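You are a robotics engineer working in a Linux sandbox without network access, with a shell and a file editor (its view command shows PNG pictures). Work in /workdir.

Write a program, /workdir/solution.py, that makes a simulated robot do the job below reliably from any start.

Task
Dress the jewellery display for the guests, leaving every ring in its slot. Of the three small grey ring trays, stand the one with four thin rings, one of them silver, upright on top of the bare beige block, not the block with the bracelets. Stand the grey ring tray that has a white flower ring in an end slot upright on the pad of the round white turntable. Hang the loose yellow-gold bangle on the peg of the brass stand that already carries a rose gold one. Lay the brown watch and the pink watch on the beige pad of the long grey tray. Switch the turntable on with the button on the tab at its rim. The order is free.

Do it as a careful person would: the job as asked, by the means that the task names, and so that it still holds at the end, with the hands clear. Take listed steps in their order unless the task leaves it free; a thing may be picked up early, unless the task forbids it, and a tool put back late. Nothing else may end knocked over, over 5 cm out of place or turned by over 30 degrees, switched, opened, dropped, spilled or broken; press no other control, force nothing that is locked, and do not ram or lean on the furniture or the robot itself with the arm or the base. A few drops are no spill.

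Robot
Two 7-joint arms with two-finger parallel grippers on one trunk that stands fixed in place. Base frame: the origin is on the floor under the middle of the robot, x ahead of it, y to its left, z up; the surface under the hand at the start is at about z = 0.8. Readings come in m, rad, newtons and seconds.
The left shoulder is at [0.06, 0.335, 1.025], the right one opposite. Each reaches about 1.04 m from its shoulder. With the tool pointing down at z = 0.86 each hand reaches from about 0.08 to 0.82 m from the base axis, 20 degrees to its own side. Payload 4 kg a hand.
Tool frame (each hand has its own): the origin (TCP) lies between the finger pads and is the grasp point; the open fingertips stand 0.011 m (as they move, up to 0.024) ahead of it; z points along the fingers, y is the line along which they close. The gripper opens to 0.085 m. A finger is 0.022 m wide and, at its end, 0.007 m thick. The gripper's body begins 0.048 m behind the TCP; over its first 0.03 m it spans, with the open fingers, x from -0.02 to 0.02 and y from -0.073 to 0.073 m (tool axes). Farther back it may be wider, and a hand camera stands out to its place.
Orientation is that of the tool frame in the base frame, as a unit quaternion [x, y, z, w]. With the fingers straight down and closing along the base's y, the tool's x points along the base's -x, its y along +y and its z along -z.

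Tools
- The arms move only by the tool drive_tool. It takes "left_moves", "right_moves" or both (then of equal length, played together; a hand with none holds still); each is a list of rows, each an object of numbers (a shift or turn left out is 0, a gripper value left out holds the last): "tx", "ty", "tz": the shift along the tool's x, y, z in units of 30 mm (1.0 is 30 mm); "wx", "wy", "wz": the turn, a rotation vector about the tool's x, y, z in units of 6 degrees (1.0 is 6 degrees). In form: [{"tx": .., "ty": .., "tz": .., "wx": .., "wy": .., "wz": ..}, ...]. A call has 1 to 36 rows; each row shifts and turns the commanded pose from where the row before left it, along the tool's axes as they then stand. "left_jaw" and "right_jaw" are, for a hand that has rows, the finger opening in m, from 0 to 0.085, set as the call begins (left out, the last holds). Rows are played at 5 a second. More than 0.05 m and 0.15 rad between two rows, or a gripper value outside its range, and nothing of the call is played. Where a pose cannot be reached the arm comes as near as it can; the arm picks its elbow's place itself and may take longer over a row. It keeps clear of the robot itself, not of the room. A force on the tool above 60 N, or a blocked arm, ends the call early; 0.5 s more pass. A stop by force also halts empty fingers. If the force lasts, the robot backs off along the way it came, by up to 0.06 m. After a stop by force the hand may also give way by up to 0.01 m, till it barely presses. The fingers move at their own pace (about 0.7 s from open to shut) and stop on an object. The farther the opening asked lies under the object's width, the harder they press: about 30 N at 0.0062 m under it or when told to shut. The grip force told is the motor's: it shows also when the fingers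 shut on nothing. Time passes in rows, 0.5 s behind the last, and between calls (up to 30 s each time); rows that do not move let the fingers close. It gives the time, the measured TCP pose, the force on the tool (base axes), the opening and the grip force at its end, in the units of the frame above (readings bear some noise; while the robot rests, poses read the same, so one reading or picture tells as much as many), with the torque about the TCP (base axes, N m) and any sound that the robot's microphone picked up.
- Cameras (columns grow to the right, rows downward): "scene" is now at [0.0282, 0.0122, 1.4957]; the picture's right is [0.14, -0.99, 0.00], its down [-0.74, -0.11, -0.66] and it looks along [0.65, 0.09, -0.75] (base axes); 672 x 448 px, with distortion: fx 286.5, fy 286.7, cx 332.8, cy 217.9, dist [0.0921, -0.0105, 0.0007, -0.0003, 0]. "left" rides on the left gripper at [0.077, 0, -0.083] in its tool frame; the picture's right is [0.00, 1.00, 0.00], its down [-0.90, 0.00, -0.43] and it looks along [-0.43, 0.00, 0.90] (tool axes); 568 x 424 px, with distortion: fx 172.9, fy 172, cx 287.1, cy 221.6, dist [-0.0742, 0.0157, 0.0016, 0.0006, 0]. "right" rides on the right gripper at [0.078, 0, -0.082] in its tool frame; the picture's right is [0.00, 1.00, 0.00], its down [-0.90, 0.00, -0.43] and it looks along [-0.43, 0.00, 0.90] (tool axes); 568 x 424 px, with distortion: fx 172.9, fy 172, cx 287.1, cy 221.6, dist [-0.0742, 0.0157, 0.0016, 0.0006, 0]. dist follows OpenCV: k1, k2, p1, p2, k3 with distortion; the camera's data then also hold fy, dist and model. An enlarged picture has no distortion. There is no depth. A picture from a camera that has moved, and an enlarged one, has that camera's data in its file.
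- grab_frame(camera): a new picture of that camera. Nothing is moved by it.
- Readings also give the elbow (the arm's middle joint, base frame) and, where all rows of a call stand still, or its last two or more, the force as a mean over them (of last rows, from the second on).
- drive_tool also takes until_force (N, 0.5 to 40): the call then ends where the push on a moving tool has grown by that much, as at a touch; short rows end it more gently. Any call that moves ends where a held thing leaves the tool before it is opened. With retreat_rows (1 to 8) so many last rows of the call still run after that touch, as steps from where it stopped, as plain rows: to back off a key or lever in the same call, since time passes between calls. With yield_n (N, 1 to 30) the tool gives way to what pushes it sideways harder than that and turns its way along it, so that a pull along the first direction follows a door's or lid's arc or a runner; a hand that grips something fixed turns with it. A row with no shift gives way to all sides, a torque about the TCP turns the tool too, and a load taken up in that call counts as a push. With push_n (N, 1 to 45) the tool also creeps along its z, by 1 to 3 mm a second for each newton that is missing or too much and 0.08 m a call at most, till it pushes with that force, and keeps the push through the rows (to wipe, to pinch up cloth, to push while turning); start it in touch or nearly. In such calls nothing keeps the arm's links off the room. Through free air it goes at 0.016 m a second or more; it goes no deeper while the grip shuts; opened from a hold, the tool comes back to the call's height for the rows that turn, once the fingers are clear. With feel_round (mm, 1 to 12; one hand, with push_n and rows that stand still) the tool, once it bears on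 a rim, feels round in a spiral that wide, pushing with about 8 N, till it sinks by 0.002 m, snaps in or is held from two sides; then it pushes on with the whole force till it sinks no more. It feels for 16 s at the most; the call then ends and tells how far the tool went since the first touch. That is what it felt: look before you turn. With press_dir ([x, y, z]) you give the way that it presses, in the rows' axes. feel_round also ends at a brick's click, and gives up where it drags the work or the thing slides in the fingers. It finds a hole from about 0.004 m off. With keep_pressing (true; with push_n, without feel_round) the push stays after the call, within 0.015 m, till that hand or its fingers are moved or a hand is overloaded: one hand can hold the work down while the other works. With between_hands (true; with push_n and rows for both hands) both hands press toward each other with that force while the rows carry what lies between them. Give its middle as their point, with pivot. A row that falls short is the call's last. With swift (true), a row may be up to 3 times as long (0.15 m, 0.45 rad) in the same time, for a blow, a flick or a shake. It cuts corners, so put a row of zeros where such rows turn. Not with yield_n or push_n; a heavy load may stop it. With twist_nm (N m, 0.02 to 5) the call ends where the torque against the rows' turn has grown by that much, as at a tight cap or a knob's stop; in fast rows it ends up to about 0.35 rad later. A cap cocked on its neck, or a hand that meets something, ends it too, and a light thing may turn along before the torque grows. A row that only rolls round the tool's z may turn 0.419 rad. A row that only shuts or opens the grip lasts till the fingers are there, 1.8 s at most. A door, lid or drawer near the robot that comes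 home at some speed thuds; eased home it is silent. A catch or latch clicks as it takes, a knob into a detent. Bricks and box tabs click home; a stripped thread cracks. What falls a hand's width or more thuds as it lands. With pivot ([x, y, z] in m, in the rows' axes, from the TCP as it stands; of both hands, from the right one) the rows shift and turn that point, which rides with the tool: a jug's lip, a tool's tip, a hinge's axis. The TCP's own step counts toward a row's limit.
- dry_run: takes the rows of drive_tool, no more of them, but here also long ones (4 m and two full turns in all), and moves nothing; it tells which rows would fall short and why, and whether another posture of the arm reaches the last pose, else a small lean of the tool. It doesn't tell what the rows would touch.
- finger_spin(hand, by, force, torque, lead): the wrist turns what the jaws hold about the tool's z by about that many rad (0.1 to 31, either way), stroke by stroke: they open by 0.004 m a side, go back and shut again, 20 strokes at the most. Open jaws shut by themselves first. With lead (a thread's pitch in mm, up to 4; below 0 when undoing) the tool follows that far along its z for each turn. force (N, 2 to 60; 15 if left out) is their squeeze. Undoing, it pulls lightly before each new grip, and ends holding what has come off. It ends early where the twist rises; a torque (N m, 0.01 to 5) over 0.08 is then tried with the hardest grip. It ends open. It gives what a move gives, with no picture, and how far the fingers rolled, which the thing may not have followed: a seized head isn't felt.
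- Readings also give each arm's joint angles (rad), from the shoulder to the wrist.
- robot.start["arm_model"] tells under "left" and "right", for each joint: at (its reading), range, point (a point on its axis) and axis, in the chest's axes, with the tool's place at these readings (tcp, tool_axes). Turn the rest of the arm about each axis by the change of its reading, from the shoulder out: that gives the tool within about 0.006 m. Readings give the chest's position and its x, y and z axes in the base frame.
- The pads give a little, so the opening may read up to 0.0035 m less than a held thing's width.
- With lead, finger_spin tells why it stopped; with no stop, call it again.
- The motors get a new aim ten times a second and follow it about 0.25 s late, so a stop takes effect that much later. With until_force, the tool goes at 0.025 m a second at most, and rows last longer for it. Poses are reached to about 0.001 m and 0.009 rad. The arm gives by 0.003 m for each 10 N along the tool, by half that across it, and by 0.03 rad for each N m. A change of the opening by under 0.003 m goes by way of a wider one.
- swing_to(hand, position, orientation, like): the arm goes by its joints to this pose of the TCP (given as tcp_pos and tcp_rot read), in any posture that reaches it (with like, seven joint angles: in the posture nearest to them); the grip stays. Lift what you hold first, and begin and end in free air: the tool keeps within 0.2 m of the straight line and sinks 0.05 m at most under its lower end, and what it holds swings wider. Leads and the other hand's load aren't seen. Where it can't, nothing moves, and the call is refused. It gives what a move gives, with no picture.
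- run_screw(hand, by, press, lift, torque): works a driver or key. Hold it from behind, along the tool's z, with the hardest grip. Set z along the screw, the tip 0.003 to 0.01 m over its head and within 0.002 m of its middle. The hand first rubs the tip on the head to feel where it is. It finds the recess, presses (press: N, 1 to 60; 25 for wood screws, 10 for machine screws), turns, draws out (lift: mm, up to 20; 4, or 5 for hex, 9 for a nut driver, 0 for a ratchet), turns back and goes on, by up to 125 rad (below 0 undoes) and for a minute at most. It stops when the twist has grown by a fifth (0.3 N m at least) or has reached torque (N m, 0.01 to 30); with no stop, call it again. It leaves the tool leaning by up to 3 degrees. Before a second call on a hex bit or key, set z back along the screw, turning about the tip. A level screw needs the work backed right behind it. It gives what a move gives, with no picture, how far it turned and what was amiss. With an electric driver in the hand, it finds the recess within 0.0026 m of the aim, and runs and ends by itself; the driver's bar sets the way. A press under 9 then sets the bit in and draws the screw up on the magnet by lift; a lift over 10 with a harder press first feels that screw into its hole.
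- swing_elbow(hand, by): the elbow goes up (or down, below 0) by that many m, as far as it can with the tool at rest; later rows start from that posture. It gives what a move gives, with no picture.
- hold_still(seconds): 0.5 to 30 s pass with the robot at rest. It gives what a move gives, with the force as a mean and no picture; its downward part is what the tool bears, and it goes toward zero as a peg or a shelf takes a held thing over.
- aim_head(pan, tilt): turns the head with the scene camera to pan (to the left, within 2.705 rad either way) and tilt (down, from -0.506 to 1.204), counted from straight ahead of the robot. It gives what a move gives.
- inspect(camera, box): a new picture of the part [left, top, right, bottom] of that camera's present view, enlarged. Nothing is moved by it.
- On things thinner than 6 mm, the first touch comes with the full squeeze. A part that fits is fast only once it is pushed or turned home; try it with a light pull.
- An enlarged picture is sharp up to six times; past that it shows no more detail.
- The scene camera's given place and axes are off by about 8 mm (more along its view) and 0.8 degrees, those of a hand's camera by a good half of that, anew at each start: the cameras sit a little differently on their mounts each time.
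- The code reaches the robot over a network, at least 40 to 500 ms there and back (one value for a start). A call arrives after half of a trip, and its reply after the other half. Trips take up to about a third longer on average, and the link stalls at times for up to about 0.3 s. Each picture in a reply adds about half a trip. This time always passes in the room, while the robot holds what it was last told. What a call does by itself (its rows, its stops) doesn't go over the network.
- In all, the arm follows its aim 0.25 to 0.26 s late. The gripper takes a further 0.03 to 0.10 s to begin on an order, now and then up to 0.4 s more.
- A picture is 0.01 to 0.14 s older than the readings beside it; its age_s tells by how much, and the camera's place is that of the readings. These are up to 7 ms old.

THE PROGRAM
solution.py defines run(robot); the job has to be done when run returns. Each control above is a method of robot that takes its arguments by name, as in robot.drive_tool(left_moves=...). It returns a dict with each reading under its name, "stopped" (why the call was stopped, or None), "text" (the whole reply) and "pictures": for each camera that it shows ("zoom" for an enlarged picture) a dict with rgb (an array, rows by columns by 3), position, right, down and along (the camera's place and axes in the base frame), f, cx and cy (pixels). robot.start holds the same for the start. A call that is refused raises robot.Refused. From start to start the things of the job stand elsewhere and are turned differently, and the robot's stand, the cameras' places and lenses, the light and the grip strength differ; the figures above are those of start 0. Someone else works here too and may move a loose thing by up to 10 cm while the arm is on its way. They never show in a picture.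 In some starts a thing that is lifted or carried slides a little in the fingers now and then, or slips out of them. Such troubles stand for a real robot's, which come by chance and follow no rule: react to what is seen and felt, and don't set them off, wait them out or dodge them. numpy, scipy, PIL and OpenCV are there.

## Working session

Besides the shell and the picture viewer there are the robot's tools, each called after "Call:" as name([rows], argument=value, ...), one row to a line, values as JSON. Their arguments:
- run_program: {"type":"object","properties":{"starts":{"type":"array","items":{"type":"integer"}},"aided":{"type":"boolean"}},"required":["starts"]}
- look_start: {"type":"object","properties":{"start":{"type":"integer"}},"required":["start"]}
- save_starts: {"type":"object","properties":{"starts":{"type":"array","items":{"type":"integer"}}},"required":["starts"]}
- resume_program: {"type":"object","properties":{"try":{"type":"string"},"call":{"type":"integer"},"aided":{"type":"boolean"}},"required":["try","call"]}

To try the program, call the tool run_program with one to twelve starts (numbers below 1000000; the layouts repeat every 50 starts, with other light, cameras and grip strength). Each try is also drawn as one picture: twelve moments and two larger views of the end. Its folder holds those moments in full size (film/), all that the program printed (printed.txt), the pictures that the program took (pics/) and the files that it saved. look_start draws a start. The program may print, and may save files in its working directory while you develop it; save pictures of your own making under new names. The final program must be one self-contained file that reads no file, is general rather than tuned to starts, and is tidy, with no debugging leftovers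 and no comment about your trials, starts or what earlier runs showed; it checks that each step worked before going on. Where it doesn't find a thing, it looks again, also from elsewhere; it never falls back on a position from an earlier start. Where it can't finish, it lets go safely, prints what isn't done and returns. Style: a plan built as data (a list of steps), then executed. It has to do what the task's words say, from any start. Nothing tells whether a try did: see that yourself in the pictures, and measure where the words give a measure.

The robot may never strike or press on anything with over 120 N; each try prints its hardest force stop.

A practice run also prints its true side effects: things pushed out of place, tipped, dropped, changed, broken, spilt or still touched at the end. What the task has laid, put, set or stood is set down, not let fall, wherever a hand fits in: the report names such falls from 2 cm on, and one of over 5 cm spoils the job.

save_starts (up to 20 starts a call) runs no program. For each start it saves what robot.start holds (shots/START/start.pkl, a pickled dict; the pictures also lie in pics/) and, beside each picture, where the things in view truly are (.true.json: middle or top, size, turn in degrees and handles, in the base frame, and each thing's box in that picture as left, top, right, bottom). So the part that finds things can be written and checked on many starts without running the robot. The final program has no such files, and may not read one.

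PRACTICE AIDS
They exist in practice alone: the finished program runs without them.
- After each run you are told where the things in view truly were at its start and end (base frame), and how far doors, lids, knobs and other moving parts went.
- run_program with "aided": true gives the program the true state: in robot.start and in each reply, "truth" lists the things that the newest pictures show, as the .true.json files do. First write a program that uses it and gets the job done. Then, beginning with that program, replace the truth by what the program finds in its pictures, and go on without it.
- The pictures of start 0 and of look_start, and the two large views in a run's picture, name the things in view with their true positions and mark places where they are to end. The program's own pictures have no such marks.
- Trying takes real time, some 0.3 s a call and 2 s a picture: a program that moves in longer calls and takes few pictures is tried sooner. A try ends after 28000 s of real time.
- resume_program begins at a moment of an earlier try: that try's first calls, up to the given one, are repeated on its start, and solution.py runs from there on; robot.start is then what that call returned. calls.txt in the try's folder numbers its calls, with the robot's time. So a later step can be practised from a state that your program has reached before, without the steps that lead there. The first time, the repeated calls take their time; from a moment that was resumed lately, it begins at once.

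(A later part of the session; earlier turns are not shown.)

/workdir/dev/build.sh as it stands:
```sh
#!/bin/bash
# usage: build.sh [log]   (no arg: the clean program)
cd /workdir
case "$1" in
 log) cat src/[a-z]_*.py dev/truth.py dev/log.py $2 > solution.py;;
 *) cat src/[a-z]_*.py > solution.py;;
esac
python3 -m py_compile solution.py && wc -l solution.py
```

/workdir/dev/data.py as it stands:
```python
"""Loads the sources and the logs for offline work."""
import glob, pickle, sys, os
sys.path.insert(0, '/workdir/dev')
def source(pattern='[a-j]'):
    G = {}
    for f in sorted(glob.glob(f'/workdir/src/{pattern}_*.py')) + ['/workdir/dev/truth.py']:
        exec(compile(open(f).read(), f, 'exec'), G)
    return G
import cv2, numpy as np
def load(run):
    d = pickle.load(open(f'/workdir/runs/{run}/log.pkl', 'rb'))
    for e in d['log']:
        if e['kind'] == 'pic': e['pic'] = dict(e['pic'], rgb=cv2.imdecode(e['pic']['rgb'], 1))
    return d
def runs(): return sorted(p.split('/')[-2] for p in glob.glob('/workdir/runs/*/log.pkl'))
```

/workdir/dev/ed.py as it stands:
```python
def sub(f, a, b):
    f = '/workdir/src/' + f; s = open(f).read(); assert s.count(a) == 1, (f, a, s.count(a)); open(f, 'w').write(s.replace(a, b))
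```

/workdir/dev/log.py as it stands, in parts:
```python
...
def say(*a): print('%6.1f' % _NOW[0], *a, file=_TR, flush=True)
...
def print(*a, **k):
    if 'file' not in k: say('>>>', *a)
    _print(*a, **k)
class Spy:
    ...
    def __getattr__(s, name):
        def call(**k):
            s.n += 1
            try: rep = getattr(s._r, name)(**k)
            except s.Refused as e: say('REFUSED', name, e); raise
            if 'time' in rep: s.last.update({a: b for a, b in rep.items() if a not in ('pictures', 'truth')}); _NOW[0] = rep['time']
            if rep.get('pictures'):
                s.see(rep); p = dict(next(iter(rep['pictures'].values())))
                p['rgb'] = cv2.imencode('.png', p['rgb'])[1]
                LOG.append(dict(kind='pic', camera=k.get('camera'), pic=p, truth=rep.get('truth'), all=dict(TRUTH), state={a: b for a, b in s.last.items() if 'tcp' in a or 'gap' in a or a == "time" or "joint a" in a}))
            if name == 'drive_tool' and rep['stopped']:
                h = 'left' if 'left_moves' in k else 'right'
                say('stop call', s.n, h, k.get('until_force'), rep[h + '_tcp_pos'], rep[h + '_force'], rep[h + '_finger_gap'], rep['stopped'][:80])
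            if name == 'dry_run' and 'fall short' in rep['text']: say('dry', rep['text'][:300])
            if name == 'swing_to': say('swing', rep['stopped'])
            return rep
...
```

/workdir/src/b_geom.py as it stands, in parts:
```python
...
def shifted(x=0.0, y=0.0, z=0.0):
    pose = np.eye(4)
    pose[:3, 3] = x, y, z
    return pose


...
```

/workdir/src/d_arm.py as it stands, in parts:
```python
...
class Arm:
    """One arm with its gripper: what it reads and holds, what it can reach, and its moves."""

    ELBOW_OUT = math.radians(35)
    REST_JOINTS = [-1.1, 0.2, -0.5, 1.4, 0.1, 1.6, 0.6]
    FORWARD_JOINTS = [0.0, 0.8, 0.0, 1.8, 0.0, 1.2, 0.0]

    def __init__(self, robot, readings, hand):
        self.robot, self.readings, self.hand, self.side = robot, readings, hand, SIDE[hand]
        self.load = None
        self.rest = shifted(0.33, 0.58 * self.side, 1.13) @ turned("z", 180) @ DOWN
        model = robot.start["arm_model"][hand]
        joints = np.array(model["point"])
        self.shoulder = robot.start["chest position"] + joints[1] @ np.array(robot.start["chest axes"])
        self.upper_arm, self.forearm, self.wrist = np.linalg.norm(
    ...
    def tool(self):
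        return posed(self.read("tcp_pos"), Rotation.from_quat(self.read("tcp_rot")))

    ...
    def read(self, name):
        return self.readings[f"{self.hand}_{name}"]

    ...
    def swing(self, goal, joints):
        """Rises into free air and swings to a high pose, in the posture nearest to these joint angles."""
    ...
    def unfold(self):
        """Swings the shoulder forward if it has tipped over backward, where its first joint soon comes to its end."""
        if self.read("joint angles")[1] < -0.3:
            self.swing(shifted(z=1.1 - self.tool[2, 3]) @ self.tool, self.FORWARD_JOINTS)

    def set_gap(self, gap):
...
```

Call:
run_program(starts=[20,70], aided=true)

```text
start 20: the program ran to its end; ended at 783 s after 423 calls; force stops 0; side effects: none; picture: runs/027_start20/film.png
truly, at the start (base frame, m): knot ring tray middle [0.785, -0.051, 0.811], turned 165.0 degrees; small block top top [0.32, 0.035, 0.852], turned 96.0 degrees; shell ring tray middle [0.584, 0.064, 0.811], turned 114.0 degrees; turntable pad top [0.421, -0.202, 0.834], turned -117.0 degrees; gold bangle middle [0.451, -0.365, 0.803], turned 26.0 degrees; bangle stand peg top [0.423, -0.512, 0.952], turned -35.0 degrees; brown watch middle [0.498, 0.39, 0.805], turned 99.0 degrees; watch tray pad top [0.863, 0.224, 0.832], turned -90.0 degrees; pink watch middle [0.373, 0.409, 0.805], turned 102.0 degrees; turntable switch middle [0.349, -0.165, 0.816], slid to -0.0 (shut 0.0, open 0.002); turntable plate middle [0.421, -0.202, 0.831], turned to 0.0 degrees (shut 0.0, open 360.0); small display block middle [0.32, 0.035, 0.826], turned 94.0 degrees; round rose gold bangle middle [0.44, -0.487, 0.922], turned -35.0 degrees; display turntable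 middle [0.41, -0.197, 0.813], turned -117.0 degrees; rose gold butterfly bracelet chain middle [0.649, 0.13, 0.844]; bracelet display block middle [0.668, 0.168, 0.827], turned -90.0 degrees
truly, at the end (base frame, m): knot ring tray middle [0.32, 0.036, 0.863], turned -132.0 degrees; small block top top [0.32, 0.035, 0.852], turned 96.0 degrees; shell ring tray middle [0.424, -0.2, 0.845], turned 152.0 degrees; turntable pad top [0.421, -0.202, 0.834], turned -76.0 degrees; gold bangle middle [0.421, -0.516, 0.928], turned -32.0 degrees; bangle stand peg top [0.423, -0.512, 0.952], turned -35.0 degrees; brown watch middle [0.891, 0.219, 0.837], turned 88.0 degrees; watch tray pad top [0.863, 0.224, 0.832], turned -90.0 degrees; pink watch middle [0.832, 0.224, 0.837], turned -92.0 degrees; turntable switch middle [0.349, -0.165, 0.816], slid to -0.0 (shut 0.0, open 0.002); round rose gold bangle middle [0.44, -0.487, 0.922], turned -35.0 degrees; brass bangle stand middle [0.43, -0.501, 0.877], turned -35.0 degrees; scale tare key middle [0.548, 0.764, 0.819], slid to -0.0 (shut 0.0, open 0.002); terminal clear key middle [0.551, -0.776, 0.827], slid to -0.0 (shut 0.0, open 0.002); green ring dish middle [0.6, 0.64, 0.809], turned -90.0 degrees; pink gift card middle [0.58, -0.685, 0.8], turned -2.0 degrees
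truly, parts that move: turntable switch slides from 0 (shut) to 2 (open) mm: -0 at the start, -0 to 1 on the way, -0 at the end; turntable plate turns from 0 (shut) to 360 (open) degrees: 0 at the start, 0 to 280.3 on the way, 280.3 at the end; scale tare key slides from 0 (shut) to 2 (open) mm: -0 at the start, -0 to -0 on the way, -0 at the end; terminal clear key slides from 0 (shut) to 2 (open) mm: -0 at the start, -0 to -0 on the way, -0 at the end; cleaning drawer slides from 0 (shut) to 280 (open) mm: 0 at the start, 0 to 0 on the way, 0 at the end; pink ring box lid turns from 0 (shut) to 100 (open) degrees: -0 at the start, -0 to -0 on the way, -0 at the end; packing drawer slides from 0 (shut) to 280 (open) mm: 0 at the start, 0 to 0 on the way, 0 at the end; terminal seven key slides from 0 (shut) to 2 (open) mm: -0 at the start, -0 to -0 on the way, -0 at the end
Trouble with 'hang the gold bangle': the right arm has no clear route.
Trouble with 'hang the gold bangle': the right arm has no clear route.
Trouble with 'hang the gold bangle': the right arm has no clear route.
Trouble with 'hang the gold bangle': the right arm has no clear route.

start 70: the program ran to its end; ended at 589 s after 304 calls; force stops 0; side effects: none; picture: runs/027_start70/film.png
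truly, at the start (base frame, m): knot ring tray middle [0.785, -0.051, 0.811], turned 165.0 degrees; small block top top [0.32, 0.035, 0.852], turned 96.0 degrees; shell ring tray middle [0.584, 0.064, 0.811], turned 114.0 degrees; turntable pad top [0.421, -0.202, 0.834], turned -117.0 degrees; gold bangle middle [0.451, -0.365, 0.803], turned 26.0 degrees; bangle stand peg top [0.423, -0.512, 0.952], turned -35.0 degrees; brown watch middle [0.498, 0.39, 0.805], turned 99.0 degrees; watch tray pad top [0.863, 0.224, 0.832], turned -90.0 degrees; pink watch middle [0.373, 0.409, 0.805], turned 102.0 degrees; turntable switch middle [0.349, -0.165, 0.816], slid to -0.0 (shut 0.0, open 0.002); round rose gold bangle middle [0.44, -0.487, 0.922], turned -35.0 degrees; turntable plate middle [0.421, -0.202, 0.831], turned to 0.0 degrees (shut 0.0, open 360.0); display turntable middle [0.41, -0.197, 0.813], turned -117.0 degrees; small display block middle [0.32, 0.035, 0.826], turned 94.0 degrees; brass bangle stand middle [0.43, -0.501, 0.877], turned -35.0 degrees; bracelet display block middle [0.668, 0.168, 0.827], turned -90.0 degrees
truly, at the end (base frame, m): knot ring tray middle [0.318, 0.036, 0.863], turned -131.0 degrees; small block top top [0.32, 0.035, 0.852], turned 96.0 degrees; shell ring tray middle [0.424, -0.201, 0.845], turned 142.0 degrees; turntable pad top [0.421, -0.202, 0.834], turned -82.0 degrees; gold bangle middle [0.418, -0.518, 0.928], turned -32.0 degrees; bangle stand peg top [0.423, -0.512, 0.952], turned -35.0 degrees; brown watch middle [0.892, 0.221, 0.837], turned 88.0 degrees; watch tray pad top [0.863, 0.224, 0.832], turned -90.0 degrees; pink watch middle [0.832, 0.224, 0.837], turned -90.0 degrees; turntable switch middle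 [0.349, -0.165, 0.816], slid to -0.0 (shut 0.0, open 0.002); round rose gold bangle middle [0.44, -0.487, 0.922], turned -35.0 degrees; brass bangle stand middle [0.43, -0.501, 0.877], turned -35.0 degrees; terminal clear key middle [0.551, -0.776, 0.827], slid to -0.0 (shut 0.0, open 0.002); guarantee card middle [0.6, -0.602, 0.8], turned -90.0 degrees; green ring dish middle [0.6, 0.64, 0.809], turned -90.0 degrees; pink gift card middle [0.58, -0.685, 0.8], turned -2.0 degrees
truly, parts that move: turntable switch slides from 0 (shut) to 2 (open) mm: -0 at the start, -0 to 0.9 on the way, -0 at the end; turntable plate turns from 0 (shut) to 360 (open) degrees: 0 at the start, 0 to 271.6 on the way, 271.6 at the end; scale tare key slides from 0 (shut) to 2 (open) mm: -0 at the start, -0 to -0 on the way, -0 at the end; terminal clear key slides from 0 (shut) to 2 (open) mm: -0 at the start, -0 to -0 on the way, -0 at the end; cleaning drawer slides from 0 (shut) to 280 (open) mm: 0 at the start, 0 to 0 on the way, 0 at the end; pink ring box lid turns from 0 (shut) to 100 (open) degrees: -0 at the start, -0 to -0 on the way, -0 at the end; packing drawer slides from 0 (shut) to 280 (open) mm: 0 at the start, 0 to 0 on the way, 0 at the end; terminal seven key slides from 0 (shut) to 2 (open) mm: -0 at the start, -0 to -0 on the way, -0 at the end
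Trouble with 'hang the gold bangle': the right arm has no clear route.
```

```bash
cd /workdir; for s in 20 70; do sed -n '/lay pink watch True/,/hang gold bangle True/p' runs/027_start$s/trace.txt | grep -v "seek" | cut -c1-200 | head -14; done; cd dev;  cat > n25.py <<'EOF'
from data import *
np.set_printoptions(precision=3, suppress=True, linewidth=200)
for run in ['027_start20', '027_start70']:
  d = load(run)
  pics = [e for e in d['log'] if e['kind'] == 'pic']
  last = None
  for i in range(41,66):
    s = pics[i]['state']
    if pics[i]['camera'] == 'right' and s['time'] != last: print(i, s['time'], pics[i]['camera'], np.array(s['right_tcp_pos']), np.array(s['right_tcp_rot']), np.array(s['right_joint angles']))
    last = s['time']
EOF
python3 n25.py
```

```text
 243.1 == step lay pink watch True call 127 real 406
 243.1 choose gold bangle right g17 w0 lean 40/50
 260.5 swing None
 275.1 stop call 146 right 1.5 [0.4495, -0.362, 0.8198] [0.6, -0.2, 0.4] 0.0694 stopped in row 7 (right hand): the force on the tool changed by as much as was a
 280.0 squeezed 64.5/65 f33 fz2.6 low 0.1
 281.4 picked 0.0645 call 151
 281.4 choose gold bangle right g17 w0 lean 40/50
 281.4 dry right hand would fall short: row 35, 36 (row 35: joint 1 at its end (1 is at the shoulder); short by 0.021 m and 0.07 rad; another posture of the arm reaches the last pose)
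 290.6 choose gold bangle right g17 w0 lean 40/50
 290.6 dry right hand would fall short: row 2, 3 (row 2: joint 1 at its end (1 is at the shoulder); short by 0.012 m and 0.017 rad; another posture of the arm reaches the last pose)
 290.6 >>> Trouble with 'hang the gold bangle': the right arm has no clear route.
 304.6 let go call 161
 311.1 choose gold bangle right g17 w15 lean 40/40
 330.4 swing None
 252.5 == step lay pink watch True call 124 real 416
 252.5 choose gold bangle right g17 w0 lean 40/50
 271.0 swing None
 285.8 stop call 143 right 1.5 [0.448, -0.3618, 0.8197] [-0.3, 0.3, -0.6] 0.0693 stopped in row 7 (right hand): the force on the tool changed by as much as was a
 290.5 squeezed 64.3/65 f24 fz1.8 low 0.2
 292.0 picked 0.0643 call 148
 292.0 choose gold bangle right g17 w0 lean 40/50
 292.0 dry right hand would fall short: row 35, 36 (row 35: joint 1 at its end (1 is at the shoulder); short by 0.011 m and 0.052 rad; another posture of the arm reaches the last pose)
 301.3 choose gold bangle right g17 w0 lean 40/50
 301.3 dry right hand would fall short: row 2, 3 (row 2: joint 1 at its end (1 is at the shoulder); short by 0.013 m and 0.017 rad; another posture of the arm reaches the last pose)
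 301.3 >>> Trouble with 'hang the gold bangle': the right arm has no clear route.
 315.3 let go call 158
 321.8 choose gold bangle right g17 w15 lean 40/40
 350.3 swing None
43 253.9 right [ 0.439 -0.342  0.887] [ 0.796 -0.498  0.292  0.181] [-1.782 -1.157 -1.518  2.164 -0.876  0.737 -0.503]
45 264.9 right [ 0.437 -0.344  0.865] [ 0.8   -0.491  0.291  0.184] [-1.817 -1.049 -1.714  2.192 -0.745  0.545 -0.665]
47 271.0 right [ 0.449 -0.362  0.822] [ 0.799 -0.495  0.288  0.181] [-1.958 -1.059 -1.887  2.206 -0.869  0.391 -0.588]
48 290.6 right [ 0.395 -0.557  0.964] [-0.486  0.871  0.032  0.059] [-3.047 -0.674 -1.758  1.731 -0.771  1.431 -0.677]
51 322.6 right [ 0.438 -0.343  0.887] [ 0.796 -0.499  0.288  0.185] [-1.798 -1.016 -1.658  2.159 -0.653  0.611 -0.724]
53 334.4 right [ 0.437 -0.343  0.863] [ 0.798 -0.496  0.291  0.18 ] [-1.824 -1.03  -1.737  2.192 -0.717  0.525 -0.705]
55 340.9 right [ 0.448 -0.364  0.822] [ 0.793 -0.502  0.291  0.186] [-1.958 -1.063 -1.894  2.203 -0.826  0.387 -0.649]
56 360.1 right [ 0.394 -0.559  0.963] [-0.483  0.873  0.035  0.063] [-3.065 -0.672 -1.77   1.73  -0.773  1.433 -0.675]
59 392.8 right [ 0.436 -0.343  0.888] [ 0.788 -0.512  0.286  0.188] [-1.798 -1.025 -1.651  2.147 -0.642  0.637 -0.759]
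61 404.2 right [ 0.437 -0.345  0.864] [ 0.8   -0.489  0.295  0.183] [-1.826 -1.019 -1.747  2.199 -0.698  0.503 -0.709]
63 411.5 right [ 0.448 -0.365  0.822] [ 0.796 -0.499  0.29   0.183] [-1.969 -1.044 -1.911  2.21  -0.81   0.367 -0.654]
64 430.4 right [ 0.395 -0.558  0.963] [-0.479  0.875  0.034  0.061] [-3.06  -0.663 -1.78   1.731 -0.763  1.422 -0.698]
43 264.2 right [ 0.441 -0.344  0.889] [ 0.8   -0.492  0.293  0.18 ] [-1.798 -1.011 -1.658  2.168 -0.674  0.586 -0.691]
45 275.3 right [ 0.438 -0.344  0.865] [ 0.8   -0.491  0.293  0.182] [-1.82  -1.035 -1.728  2.194 -0.728  0.527 -0.684]
47 281.9 right [ 0.448 -0.362  0.823] [ 0.795 -0.502  0.288  0.181] [-1.958 -1.056 -1.89   2.204 -0.845  0.393 -0.627]
48 301.3 right [ 0.395 -0.56   0.963] [-0.484  0.872  0.034  0.061] [-3.06  -0.681 -1.759  1.726 -0.778  1.44  -0.67 ]
51 334.2 right [ 0.442 -0.344  0.889] [ 0.789 -0.509  0.289  0.188] [-1.808 -1.037 -1.648  2.136 -0.658  0.639 -0.74 ]
53 354.4 right [ 0.439 -0.344  0.863] [ 0.797 -0.498  0.29   0.181] [ 1.206  0.721  1.005  2.236  0.269  0.403 -1.721]
55 362.1 right [ 0.448 -0.362  0.821] [ 0.797 -0.498  0.29   0.18 ] [ 1.091  0.833  0.934  2.258  0.236  0.243 -1.719]
56 384.5 right [ 0.373 -0.594  0.963] [-0.489  0.87   0.033  0.062] [-0.33   0.384  0.658  1.747 -0.394  1.171 -0.988]
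60 421.6 right [ 0.778 -0.081  0.898] [ 0.77   0.585  0.205 -0.154] [ 0.023  1.134 -0.487  0.63  -0.023  1.18   1.119]
61 425.8 right [ 0.777 -0.08   0.873] [ 0.769  0.584  0.207 -0.158] [ 0.012  1.155 -0.492  0.675 -0.028  1.119  1.138]
62 432.1 right [ 0.782 -0.065  0.829] [ 0.767  0.588  0.203 -0.156] [ 0.044  1.229 -0.482  0.648 -0.019  1.075  1.152]
63 455.6 right [0.421 0.014 0.906] [ 0.341  0.904  0.091 -0.241] [ 0.019  0.878 -0.86   1.428  0.119  1.147  1.677]
```

```bash
cd /workdir/dev; python3 - <<'EOF'
from ed import sub
sub('d_arm.py', '''        if self.read("joint angles")[1] < -0.3:
            self.swing(shifted(z=1.1 - self.tool[2, 3]) @ self.tool, self.FORWARD_JOINTS)
''', '''        turn, tip, roll, *others = self.read("joint angles")
        if tip < -0.3:
            mirrored = [turn - math.copysign(math.pi, turn), -tip, roll - math.copysign(math.pi, roll), *others]
            self.swing(shifted(z=1.03 - self.tool[2, 3]) @ self.tool, mirrored)
''')
sub('d_arm.py', '''    FORWARD_JOINTS = [0.0, 0.8, 0.0, 1.8, 0.0, 1.2, 0.0]
''', '')
sub('../dev/log.py', "say('swing', rep['stopped'])", "say('swing', rep['stopped'], rep[k['hand'] + '_joint angles'], rep[k['hand'] + '_tcp_pos'], rep[k['hand'] + '_force'])")
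EOF
cd ..; grep -n "say('swing" dev/log.py; dev/build.sh log
```

```text
35:            if name == 'swing_to': say('swing', rep['stopped'], rep[k['hand'] + '_joint angles'], rep[k['hand'] + '_tcp_pos'], rep[k['hand'] + '_force'])
1774 solution.py
```

Call:
run_program(starts=[20,70,76,78,63,64], aided=true)

```text
start 20: the program ran to its end; ended at 591 s after 321 calls; force stops 0; side effects: none; picture: runs/028_start20/film.png
truly, at the start (base frame, m): knot ring tray middle [0.785, -0.051, 0.811], turned 165.0 degrees; small block top top [0.32, 0.035, 0.852], turned 96.0 degrees; shell ring tray middle [0.584, 0.064, 0.811], turned 114.0 degrees; turntable pad top [0.421, -0.202, 0.834], turned -117.0 degrees; gold bangle middle [0.451, -0.365, 0.803], turned 26.0 degrees; bangle stand peg top [0.423, -0.512, 0.952], turned -35.0 degrees; brown watch middle [0.498, 0.39, 0.805], turned 99.0 degrees; watch tray pad top [0.863, 0.224, 0.832], turned -90.0 degrees; pink watch middle [0.373, 0.409, 0.805], turned 102.0 degrees; turntable switch middle [0.349, -0.165, 0.816], slid to -0.0 (shut 0.0, open 0.002); turntable plate middle [0.421, -0.202, 0.831], turned to 0.0 degrees (shut 0.0, open 360.0); small display block middle [0.32, 0.035, 0.826], turned 94.0 degrees; round rose gold bangle middle [0.44, -0.487, 0.922], turned -35.0 degrees; display turntable middle [0.41, -0.197, 0.813], turned -117.0 degrees; rose gold butterfly bracelet chain middle [0.649, 0.13, 0.844]; bracelet display block middle [0.668, 0.168, 0.827], turned -90.0 degrees
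truly, at the end (base frame, m): knot ring tray middle [0.32, 0.035, 0.863], turned -131.0 degrees; small block top top [0.32, 0.035, 0.852], turned 96.0 degrees; shell ring tray middle [0.424, -0.2, 0.845], turned 128.0 degrees; turntable pad top [0.421, -0.202, 0.834], turned -92.0 degrees; gold bangle middle [0.417, -0.519, 0.928], turned -34.0 degrees; bangle stand peg top [0.423, -0.512, 0.952], turned -35.0 degrees; brown watch middle [0.89, 0.22, 0.837], turned 89.0 degrees; watch tray pad top [0.863, 0.224, 0.832], turned -90.0 degrees; pink watch middle [0.835, 0.226, 0.837], turned -90.0 degrees; turntable switch middle [0.349, -0.165, 0.816], slid to -0.0 (shut 0.0, open 0.002); round rose gold bangle middle [0.44, -0.487, 0.922], turned -35.0 degrees; brass bangle stand middle [0.43, -0.501, 0.877], turned -35.0 degrees; terminal clear key middle [0.551, -0.776, 0.827], slid to -0.0 (shut 0.0, open 0.002); scale tare key middle [0.548, 0.764, 0.819], slid to -0.0 (shut 0.0, open 0.002); pink gift card middle [0.58, -0.685, 0.8], turned -2.0 degrees; guarantee card middle [0.6, -0.602, 0.8], turned -90.0 degrees
truly, parts that move: turntable switch slides from 0 (shut) to 2 (open) mm: -0 at the start, -0 to 0.9 on the way, -0 at the end; turntable plate turns from 0 (shut) to 360 (open) degrees: 0 at the start, 0 to 264.8 on the way, 264.8 at the end; scale tare key slides from 0 (shut) to 2 (open) mm: -0 at the start, -0 to -0 on the way, -0 at the end; terminal clear key slides from 0 (shut) to 2 (open) mm: -0 at the start, -0 to -0 on the way, -0 at the end; cleaning drawer slides from 0 (shut) to 280 (open) mm: 0 at the start, 0 to 0 on the way, 0 at the end; pink ring box lid turns from 0 (shut) to 100 (open) degrees: -0 at the start, -0 to -0 on the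 way, -0 at the end; packing drawer slides from 0 (shut) to 280 (open) mm: 0 at the start, 0 to 0 on the way, 0 at the end; terminal seven key slides from 0 (shut) to 2 (open) mm: -0 at the start, -0 to -0 on the way, -0 at the end
Trouble with 'lay the pink watch': the pink watch has slipped out of the fingers.
Trouble with 'lay the pink watch': the pink watch has slipped out of the fingers.

start 70: the program ran to its end; ended at 534 s after 270 calls; force stops 0; side effects: none; picture: runs/028_start70/film.png
truly, at the start (base frame, m): knot ring tray middle [0.785, -0.051, 0.811], turned 165.0 degrees; small block top top [0.32, 0.035, 0.852], turned 96.0 degrees; shell ring tray middle [0.584, 0.064, 0.811], turned 114.0 degrees; turntable pad top [0.421, -0.202, 0.834], turned -117.0 degrees; gold bangle middle [0.451, -0.365, 0.803], turned 26.0 degrees; bangle stand peg top [0.423, -0.512, 0.952], turned -35.0 degrees; brown watch middle [0.498, 0.39, 0.805], turned 99.0 degrees; watch tray pad top [0.863, 0.224, 0.832], turned -90.0 degrees; pink watch middle [0.373, 0.409, 0.805], turned 102.0 degrees; turntable switch middle [0.349, -0.165, 0.816], slid to -0.0 (shut 0.0, open 0.002); round rose gold bangle middle [0.44, -0.487, 0.922], turned -35.0 degrees; turntable plate middle [0.421, -0.202, 0.831], turned to 0.0 degrees (shut 0.0, open 360.0); display turntable middle [0.41, -0.197, 0.813], turned -117.0 degrees; small display block middle [0.32, 0.035, 0.826], turned 94.0 degrees; brass bangle stand middle [0.43, -0.501, 0.877], turned -35.0 degrees; bracelet display block middle [0.668, 0.168, 0.827], turned -90.0 degrees
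truly, at the end (base frame, m): knot ring tray middle [0.319, 0.036, 0.863], turned -132.0 degrees; small block top top [0.32, 0.035, 0.852], turned 96.0 degrees; shell ring tray middle [0.423, -0.2, 0.845], turned 159.0 degrees; turntable pad top [0.421, -0.202, 0.834], turned -66.0 degrees; gold bangle middle [0.417, -0.519, 0.928], turned -34.0 degrees; bangle stand peg top [0.423, -0.512, 0.952], turned -35.0 degrees; brown watch middle [0.891, 0.22, 0.837], turned 89.0 degrees; watch tray pad top [0.863, 0.224, 0.832], turned -90.0 degrees; pink watch middle [0.831, 0.224, 0.837], turned -90.0 degrees; turntable switch middle [0.349, -0.165, 0.816], slid to -0.0 (shut 0.0, open 0.002); round rose gold bangle middle [0.44, -0.487, 0.922], turned -35.0 degrees; brass bangle stand middle [0.43, -0.501, 0.877], turned -35.0 degrees; terminal clear key middle [0.551, -0.776, 0.827], slid to -0.0 (shut 0.0, open 0.002); pink gift card middle [0.58, -0.685, 0.8], turned -2.0 degrees; guarantee card middle [0.6, -0.602, 0.8], turned -90.0 degrees; green ring dish middle [0.6, 0.64, 0.809], turned -90.0 degrees
truly, parts that move: turntable switch slides from 0 (shut) to 2 (open) mm: -0 at the start, -0 to 0.9 on the way, -0 at the end; turntable plate turns from 0 (shut) to 360 (open) degrees: 0 at the start, 0 to 287.2 on the way, 287.2 at the end; scale tare key slides from 0 (shut) to 2 (open) mm: -0 at the start, -0 to -0 on the way, -0 at the end; terminal clear key slides from 0 (shut) to 2 (open) mm: -0 at the start, -0 to -0 on the way, -0 at the end; cleaning drawer slides from 0 (shut) to 280 (open) mm: 0 at the start, 0 to 0 on the way, 0 at the end; pink ring box lid turns from 0 (shut) to 100 (open) degrees: -0 at the start, -0 to -0 on the way, -0 at the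 end; packing drawer slides from 0 (shut) to 280 (open) mm: 0 at the start, 0 to 0 on the way, 0 at the end; terminal seven key slides from 0 (shut) to 2 (open) mm: -0 at the start, -0 to -0 on the way, -0 at the end

start 76: the program ran to its end; ended at 570 s after 267 calls; force stops 0; side effects: none; picture: runs/028_start76/film.png
truly, at the start (base frame, m): knot ring tray middle [0.576, 0.303, 0.811], turned 174.0 degrees; small block top top [0.372, 0.121, 0.852], turned -11.0 degrees; shell ring tray middle [0.712, 0.06, 0.811], turned 165.0 degrees; turntable pad top [0.344, -0.066, 0.834], turned -44.0 degrees; gold bangle middle [0.386, -0.384, 0.803], turned -106.0 degrees; bangle stand peg top [0.766, -0.242, 0.953], turned -106.0 degrees; brown watch middle [0.45, 0.31, 0.805], turned -90.0 degrees; watch tray pad top [0.863, 0.324, 0.832], turned -90.0 degrees; pink watch middle [0.351, 0.37, 0.805], turned -74.0 degrees; turntable switch middle [0.288, -0.124, 0.816], slid to -0.0 (shut 0.0, open 0.002); turntable plate middle [0.344, -0.066, 0.831], turned to 0.0 degrees (shut 0.0, open 360.0); small display block middle [0.372, 0.121, 0.826], turned -13.0 degrees; display turntable middle [0.336, -0.075, 0.813], turned -44.0 degrees; bracelet display block middle [0.668, 0.268, 0.827], turned -90.0 degrees; wreath ring tray middle [0.595, 0.025, 0.811], turned -91.0 degrees; frosted rose bangle middle [0.687, -0.082, 0.817], turned -87.0 degrees
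truly, at the end (base frame, m): knot ring tray middle [0.371, 0.122, 0.863], turned 167.0 degrees; small block top top [0.372, 0.121, 0.852], turned -11.0 degrees; shell ring tray middle [0.343, -0.067, 0.845], turned -67.0 degrees; turntable pad top [0.344, -0.066, 0.834], turned 112.0 degrees; gold bangle middle [0.757, -0.24, 0.924], turned 8.0 degrees; bangle stand peg top [0.766, -0.242, 0.953], turned -106.0 degrees; brown watch middle [0.888, 0.325, 0.837], turned -90.0 degrees; watch tray pad top [0.863, 0.324, 0.832], turned -90.0 degrees; pink watch middle [0.83, 0.323, 0.837], turned -90.0 degrees; turntable switch middle [0.287, -0.124, 0.816], slid to -0.0 (shut 0.0, open 0.002); terminal clear key middle [0.551, -0.676, 0.827], slid to -0.0 (shut 0.0, open 0.002); terminal zero key middle [0.551, -0.7, 0.827], slid to -0.0 (shut 0.0, open 0.002); terminal seven key middle [0.572, -0.676, 0.827], slid to -0.0 (shut 0.0, open 0.002); terminal enter key middle [0.551, -0.724, 0.827], slid to -0.0 (shut 0.0, open 0.002); terminal eight key middle [0.572, -0.7, 0.827], slid to -0.0 (shut 0.0, open 0.002); terminal four key middle [0.593, -0.676, 0.827], slid to -0.0 (shut 0.0, open 0.002)
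truly, parts that move: turntable switch slides from 0 (shut) to 2 (open) mm: -0 at the start, -0 to 0.9 on the way, -0 at the end; turntable plate turns from 0 (shut) to 360 (open) degrees: 0 at the start, 0 to 338.8 on the way, 338.8 at the end; terminal clear key slides from 0 (shut) to 2 (open) mm: -0 at the start, -0 to -0 on the way, -0 at the end; terminal zero key slides from 0 (shut) to 2 (open) mm: -0 at the start, -0 to -0 on the way, -0 at the end; terminal seven key slides from 0 (shut) to 2 (open) mm: -0 at the start, -0 to -0 on the way, -0 at the end; terminal enter key slides from 0 (shut) to 2 (open) mm: -0 at the start, -0 to -0 on the way, -0 at the end; terminal eight key slides from 0 (shut) to 2 (open) mm: -0 at the start, -0 to -0 on the way, -0 at the end; terminal four key slides from 0 (shut) to 2 (open) mm: -0 at the start, -0 to -0 on the way, -0 at the end

start 78: the program ran to its end; ended at 567 s after 295 calls; force stops 0; side effects: none; picture: runs/028_start78/film.png
truly, at the start (base frame, m): knot ring tray middle [0.529, 0.182, 0.811], turned -6.0 degrees; small block top top [0.351, 0.047, 0.852], turned -148.0 degrees; shell ring tray middle [0.761, -0.022, 0.811], turned 78.0 degrees; turntable pad top [0.327, -0.198, 0.834], turned -11.0 degrees; gold bangle middle [0.502, -0.138, 0.804], turned 10.0 degrees; bangle stand peg top [0.503, -0.266, 0.953], turned 67.0 degrees; brown watch middle [0.447, 0.17, 0.805], turned -92.0 degrees; watch tray pad top [0.813, 0.274, 0.832], turned -90.0 degrees; pink watch middle [0.383, 0.448, 0.805], turned 107.0 degrees; turntable switch middle [0.311, -0.277, 0.816], slid to -0.0 (shut 0.0, open 0.002); round rose gold bangle middle [0.475, -0.254, 0.922], turned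 67.0 degrees; brass bangle stand middle [0.493, -0.261, 0.878], turned 67.0 degrees; turntable plate middle [0.327, -0.198, 0.831], turned to 0.0 degrees (shut 0.0, open 360.0); frosted rose bangle middle [0.637, -0.132, 0.817], turned -87.0 degrees; display turntable middle [0.325, -0.21, 0.813], turned -11.0 degrees; silver bangle middle [0.662, -0.143, 0.82], turned -65.0 degrees
truly, at the end (base frame, m): knot ring tray middle [0.349, 0.049, 0.863], turned -106.0 degrees; small block top top [0.351, 0.047, 0.852], turned -148.0 degrees; shell ring tray middle [0.326, -0.196, 0.845], turned -148.0 degrees; turntable pad top [0.327, -0.198, 0.834], turned 79.0 degrees; gold bangle middle [0.513, -0.27, 0.925], turned 48.0 degrees; bangle stand peg top [0.504, -0.266, 0.953], turned 68.0 degrees; brown watch middle [0.84, 0.277, 0.837], turned 87.0 degrees; watch tray pad top [0.813, 0.274, 0.832], turned -90.0 degrees; pink watch middle [0.782, 0.273, 0.837], turned 90.0 degrees; turntable switch middle [0.311, -0.277, 0.816], slid to -0.0 (shut 0.0, open 0.002); terminal clear key middle [0.501, -0.726, 0.827], slid to -0.0 (shut 0.0, open 0.002); terminal zero key middle [0.501, -0.75, 0.827], slid to -0.0 (shut 0.0, open 0.002); terminal seven key middle [0.522, -0.726, 0.827], slid to -0.0 (shut 0.0, open 0.002); pink gift card middle [0.53, -0.635, 0.8], turned -2.0 degrees; terminal eight key middle [0.522, -0.75, 0.827], slid to -0.0 (shut 0.0, open 0.002); guarantee card middle [0.55, -0.552, 0.8], turned -90.0 degrees
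truly, parts that move: turntable switch slides from 0 (shut) to 2 (open) mm: -0 at the start, -0 to 0.9 on the way, -0 at the end; turntable plate turns from 0 (shut) to 360 (open) degrees: 0 at the start, 0 to 284.7 on the way, 284.7 at the end; terminal clear key slides from 0 (shut) to 2 (open) mm: -0 at the start, -0 to -0 on the way, -0 at the end; terminal zero key slides from 0 (shut) to 2 (open) mm: -0 at the start, -0 to -0 on the way, -0 at the end; terminal seven key slides from 0 (shut) to 2 (open) mm: -0 at the start, -0 to -0 on the way, -0 at the end; terminal eight key slides from 0 (shut) to 2 (open) mm: -0 at the start, -0 to -0 on the way, -0 at the end; pink ring box lid turns from 0 (shut) to 100 (open) degrees: -0 at the start, -0 to -0 on the way, -0 at the end; cleaning drawer slides from 0 (shut) to 280 (open) mm: 0 at the start, 0 to 0 on the way, 0 at the end
Trouble with 'lay the pink watch': the fingers did not close on the pink watch.

start 63: the program ran to its end; ended at 501 s after 269 calls; force stops 0; side effects: none; picture: runs/028_start63/film.png
truly, at the start (base frame, m): knot ring tray middle [0.841, -0.094, 0.811], turned -86.0 degrees; small block top top [0.505, -0.025, 0.852], turned -171.0 degrees; shell ring tray middle [0.705, -0.014, 0.811], turned 109.0 degrees; turntable pad top [0.423, -0.204, 0.834], turned -109.0 degrees; gold bangle middle [0.395, -0.365, 0.803], turned 98.0 degrees; bangle stand peg top [0.6, -0.302, 0.953], turned -95.0 degrees; brown watch middle [0.613, 0.175, 0.805], turned 88.0 degrees; watch tray pad top [0.869, 0.145, 0.832], turned -93.0 degrees; pink watch middle [0.343, 0.229, 0.805], turned -93.0 degrees; turntable switch middle [0.347, -0.177, 0.816], slid to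 -0.0 (shut 0.0, open 0.002); small display block middle [0.505, -0.025, 0.826], turned -174.0 degrees; turntable plate middle [0.423, -0.204, 0.831], turned to 0.0 degrees (shut 0.0, open 360.0); round rose gold bangle middle [0.63, -0.305, 0.922], turned -95.0 degrees; display turntable middle [0.412, -0.2, 0.813], turned -109.0 degrees; bracelet display block middle [0.718, 0.118, 0.827], turned -90.0 degrees; brass bangle stand middle [0.612, -0.304, 0.878], turned -95.0 degrees
truly, at the end (base frame, m): knot ring tray middle [0.503, -0.027, 0.863], turned -83.0 degrees; small block top top [0.505, -0.025, 0.852], turned -171.0 degrees; shell ring tray middle [0.424, -0.204, 0.845], turned 162.0 degrees; turntable pad top [0.423, -0.204, 0.834], turned -63.0 degrees; gold bangle middle [0.59, -0.301, 0.925], turned 102.0 degrees; bangle stand peg top [0.6, -0.302, 0.953], turned -95.0 degrees; brown watch middle [0.886, 0.143, 0.837], turned 87.0 degrees; watch tray pad top [0.869, 0.145, 0.832], turned -93.0 degrees; pink watch middle [0.837, 0.146, 0.837], turned 87.0 degrees; turntable switch middle [0.347, -0.177, 0.816], slid to -0.0 (shut 0.0, open 0.002)
truly, parts that move: turntable switch slides from 0 (shut) to 2 (open) mm: -0 at the start, -0 to 1 on the way, -0 at the end; turntable plate turns from 0 (shut) to 360 (open) degrees: 0 at the start, 0 to 284.1 on the way, 284.1 at the end; scale tare key slides from 0 (shut) to 2 (open) mm: -0 at the start, -0 to -0 on the way, -0 at the end; cleaning drawer slides from 0 (shut) to 280 (open) mm: 0 at the start, 0 to 0 on the way, 0 at the end; packing drawer slides from 0 (shut) to 280 (open) mm: 0 at the start, 0 to 0 on the way, 0 at the end

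start 64: the program ran to its end; ended at 633 s after 331 calls; force stops 0; side effects: ring blue was pushed out of place; ring green was pushed out of place; stone tray was pushed out of place; solitaire was pushed out of place; picture: runs/028_start64/film.png
truly, at the start (base frame, m): knot ring tray middle [0.772, -0.015, 0.811], turned -36.0 degrees; small block top top [0.264, -0.017, 0.852], turned -48.0 degrees; shell ring tray middle [0.48, 0.123, 0.811], turned 161.0 degrees; turntable pad top [0.36, -0.18, 0.834], turned -90.0 degrees; gold bangle middle [0.321, -0.486, 0.803], turned -117.0 degrees; bangle stand peg top [0.519, -0.259, 0.953], turned 31.0 degrees; brown watch middle [0.423, 0.336, 0.805], turned -60.0 degrees; watch tray pad top [0.813, 0.224, 0.832], turned -90.0 degrees; pink watch middle [0.285, 0.312, 0.805], turned 92.0 degrees; turntable switch middle [0.279, -0.18, 0.816], slid to -0.0 (shut 0.0, open 0.002); round rose gold bangle middle [0.503, -0.234, 0.922], turned 31.0 degrees; brass bangle stand middle [0.512, -0.248, 0.878], turned 31.0 degrees; turntable plate middle [0.36, -0.18, 0.831], turned to 0.0 degrees (shut 0.0, open 360.0); display turntable middle [0.348, -0.18, 0.813], turned -90.0 degrees; frosted rose bangle middle [0.637, -0.182, 0.817], turned -87.0 degrees; silver bangle middle [0.662, -0.193, 0.82], turned -65.0 degrees
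truly, at the end (base frame, m): knot ring tray middle [0.262, -0.017, 0.863], turned -6.0 degrees; small block top top [0.264, -0.017, 0.852], turned -48.0 degrees; shell ring tray middle [0.358, -0.178, 0.845], turned -129.0 degrees; turntable pad top [0.36, -0.18, 0.834], turned -39.0 degrees; gold bangle middle [0.523, -0.268, 0.924], turned 60.0 degrees; bangle stand peg top [0.519, -0.259, 0.953], turned 31.0 degrees; brown watch middle [0.834, 0.174, 0.837], turned 82.0 degrees; watch tray pad top [0.812, 0.179, 0.832], turned -98.0 degrees; pink watch middle [0.779, 0.181, 0.837], turned -97.0 degrees; turntable switch middle [0.279, -0.18, 0.816], slid to -0.0 (shut 0.0, open 0.002); green ring dish middle [0.55, 0.64, 0.809], turned -90.0 degrees; scale tare key middle [0.498, 0.764, 0.819], slid to -0.0 (shut 0.0, open 0.002); guarantee card middle [0.55, -0.602, 0.8], turned -90.0 degrees; pink gift card middle [0.53, -0.685, 0.8], turned -2.0 degrees; terminal clear key middle [0.501, -0.776, 0.827], slid to -0.0 (shut 0.0, open 0.002); terminal seven key middle [0.522, -0.776, 0.827], slid to -0.0 (shut 0.0, open 0.002)
truly, parts that move: turntable switch slides from 0 (shut) to 2 (open) mm: -0 at the start, -0 to 1 on the way, -0 at the end; turntable plate turns from 0 (shut) to 360 (open) degrees: 0 at the start, 0 to 271.8 on the way, 271.8 at the end; terminal clear key slides from 0 (shut) to 2 (open) mm: -0 at the start, -0 to -0 on the way, -0 at the end; scale tare key slides from 0 (shut) to 2 (open) mm: -0 at the start, -0 to -0 on the way, -0 at the end; terminal seven key slides from 0 (shut) to 2 (open) mm: -0 at the start, -0 to -0 on the way, -0 at the end; cleaning drawer slides from 0 (shut) to 280 (open) mm: 0 at the start, 0 to 0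 on the way, 0 at the end; pink ring box lid turns from 0 (shut) to 100 (open) degrees: -0 at the start, -0 to -0 on the way, -0 at the end; packing drawer slides from 0 (shut) to 280 (open) mm: 0 at the start, 0 to 0 on the way, 0 at the end
Trouble with 'lay the brown watch': the brown watch has slipped out of the fingers.
```

```bash
cd /workdir; sed -n '/tell apart.* True/,/lay pink watch True/p' runs/028_start64/trace.txt | cut -c1-230 | head -70; grep -n "swing" runs/028_start{20,70}/trace.txt | cut -c1-200;  sed -n '/lay brown watch True/,/lay pink watch True/p' runs/028_start20/trace.txt | grep -v "seek.* ok" | cut -c1-200 | head -30
```

```text
 132.0 == step tell apart grey ring trays True call 53 real 277
 139.4 seek long tray scene pic 26 ok [-0.4  0.4 -0.5] -0
 139.4 seek brown watch scene pic 27 ok [ 0.  -0.3  0.5] -1
 139.4 choose brown watch left g56 w20 lean 30/30
 146.7 seek brown watch left pic 28 ok [ 1.2 -1.5  0.5] -1
 150.7 seek brown watch left pic 29 ok [ 0.5 -0.6  0.5] -1
 158.3 seek brown watch left pic 30 ok [ 1.2 -1.4  0.5] -1
 162.8 stop call 71 left 1.5 [0.4264, 0.3336, 0.8246] [-0.1, 0.0, 0.0] 0.0444 stopped in row 7 (left hand): the force on the tool changed by as much as was as
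 167.2 squeezed 39.6/40 f32 fz3.4 low -0.1
 168.6 picked 0.0396 call 76
 168.6 choose brown watch left g56 w20 lean 30/30
 173.5 stop call 78 left None [0.4814, 0.3455, 0.8432] [0.0, 0.2, 0.5] 0.0303 stopped in row 9 (left hand): the held thing left the tool; the commanded pose i
 177.5 let go call 80
 177.5 >>> Trouble with 'lay the brown watch': the brown watch has slipped out of the fingers.
 183.6 TRUTH moved brown watch [0.423 0.336 0.805] [0.449 0.348 0.805]
 183.6 seek long tray scene pic 31 ok [-0.5  0.5 -0.5] -0
 183.6 seek brown watch scene pic 32 ok [-0.3 -0.6  0.5] -0
 183.6 choose brown watch left g56 w20 lean 30/30
 189.5 seek brown watch left pic 33 ok [ 1.8 -1.   0.5] -0
 193.5 seek brown watch left pic 34 ok [ 1.5 -0.7  0.5] 0
 200.8 seek brown watch left pic 35 ok [ 1.8 -0.6  0.5] 0
 204.4 stop call 99 left 1.5 [0.4542, 0.346, 0.8247] [0.3, 0.8, 0.4] 0.0441 stopped in row 5 (left hand): the force on the tool changed by as much as was as
 208.7 squeezed 39.5/40 f32 fz3.1 low -0.0
 210.1 picked 0.0395 call 104
 210.1 choose brown watch left g56 w20 lean 30/30
 220.2 seek long tray left pic 36 ok [ 1.1  0.8 -0.5] -0
 220.2 choose brown watch left g56 w20 lean 30/30
 229.8 let go call 114
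 239.5 seek brown watch scene pic 37 ok [-2.2 -1.9 -0.5] 0
 239.5 == step lay brown watch True call 118 real 475
 239.5 seek long tray scene pic 38 ok [-0.6  0.5  0.5] -0
 239.5 seek pink watch scene pic 39 ok [-0.1  0.3  0.5] -0
 239.5 choose pink watch left g34 w420 lean 20/20
 248.6 TRUTH moved bracelet display block [0.618 0.168 0.827] [0.612 0.136 0.827]
 248.6 seek pink watch left pic 40 ok [-0.2 -1.7  0.5] -0
 252.5 seek pink watch left pic 41 ok [ 0.  -1.5  0.5] -0
 258.9 seek pink watch left pic 42 ok [ 0.2 -1.5  0.5] -0
 262.4 stop call 133 left 1.5 [0.2856, 0.3118, 0.8245] [-0.1, -0.1, -0.5] 0.0442 stopped in row 5 (left hand): the force on the tool changed by as much as was as
 266.6 squeezed 39.8/40 f32 fz2.7 low 0.1
 268.0 picked 0.0398 call 138
 268.0 choose pink watch left g34 w420 lean 20/20
 281.0 seek long tray left pic 43 ok [ 1.7 -1.8  0.5] -0
 281.0 choose pink watch left g34 w448 lean 20/21
 291.9 let go call 150
 300.9 seek pink watch scene pic 44 ok [-1.5 -1.3 -0.5] -0
 300.9 == step lay pink watch True call 154 real 572
runs/028_start20/trace.txt:1:  22.1 swing None [-1.145, 0.152, -0.469, 1.442, 0.063, 1.562, 0.677] [0.3296, -0.5796, 1.1301] [-0.2, -0.5, -0.5]
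runs/028_start20/trace.txt:82: 359.9 swing None [1.552, 0.864, 1.861, 1.998, -0.349, 0.942, -0.77] [0.4388, -0.3408, 1.0302] [-0.2, -0.2, 0.4]
runs/028_start70/trace.txt:1:  22.2 swing None [-1.115, 0.154, -0.438, 1.438, 0.063, 1.567, 0.679] [0.3301, -0.58, 1.13] [0.9, -0.3, 0.2]
runs/028_start70/trace.txt:54: 293.6 swing None [1.567, 0.745, 1.763, 1.997, -0.188, 0.894, -0.932] [0.4413, -0.3437, 1.03] [-0.1, 0.4, 1.0]
 190.9 == step lay brown watch True call 90 real 326
 190.9 choose pink watch left g56 w400 lean 30/30
 214.9 stop call 106 left 1.5 [0.3743, 0.4071, 0.8245] [-0.7, 0.5, 0.7] 0.0445 stopped in row 6 (left hand): the force on the tool changed by as much as was as
 219.5 squeezed 39.6/40 f33 fz2.6 low 0.2
 220.9 picked 0.0396 call 111
 220.9 choose pink watch left g56 w400 lean 30/30
 225.9 stop call 113 left None [0.4166, 0.365, 0.8435] [0.3, 0.7, 0.4] 0.031 stopped in row 7 (left hand): the held thing left the tool; the commanded pose i
 230.1 let go call 115
 230.1 >>> Trouble with 'lay the pink watch': the pink watch has slipped out of the fingers.
 235.6 TRUTH moved pink watch [0.373 0.409 0.805] [0.387 0.391 0.805]
 235.6 choose pink watch left g56 w400 lean 30/30
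 258.0 stop call 133 left 1.5 [0.3894, 0.3888, 0.8246] [-0.1, -0.1, 0.3] 0.0442 stopped in row 6 (left hand): the force on the tool changed by as much as was as
 262.7 squeezed 39.7/40 f32 fz2.3 low 0.1
 264.1 picked 0.0397 call 138
 264.1 choose pink watch left g56 w400 lean 30/30
 269.6 stop call 140 left None [0.4894, 0.3668, 0.8432] [-0.5, 1.9, 0.1] 0.0316 stopped in row 12 (left hand): the held thing left the tool; the commanded pose 
 273.7 let go call 142
 273.7 >>> Trouble with 'lay the pink watch': the pink watch has slipped out of the fingers.
 278.9 TRUTH moved pink watch [0.387 0.391 0.805] [0.458 0.365 0.805]
 278.9 choose pink watch left g46 w428 lean 20/22
 298.6 stop call 160 left 1.5 [0.4576, 0.3647, 0.8245] [-0.1, -0.2, -0.1] 0.0441 stopped in row 6 (left hand): the force on the tool changed by as much as was as
 303.3 squeezed 39.6/40 f32 fz3.7 low -0.0
 304.7 picked 0.0396 call 165
 304.7 choose pink watch left g46 w428 lean 20/22
 314.5 choose pink watch left g46 w428 lean 20/22
 324.5 let go call 175
 334.0 == step lay pink watch True call 179 real 558
 544.9 == step lay brown watch True call 291 real 958
 544.9 == step lay pink watch True call 293 real 963
```

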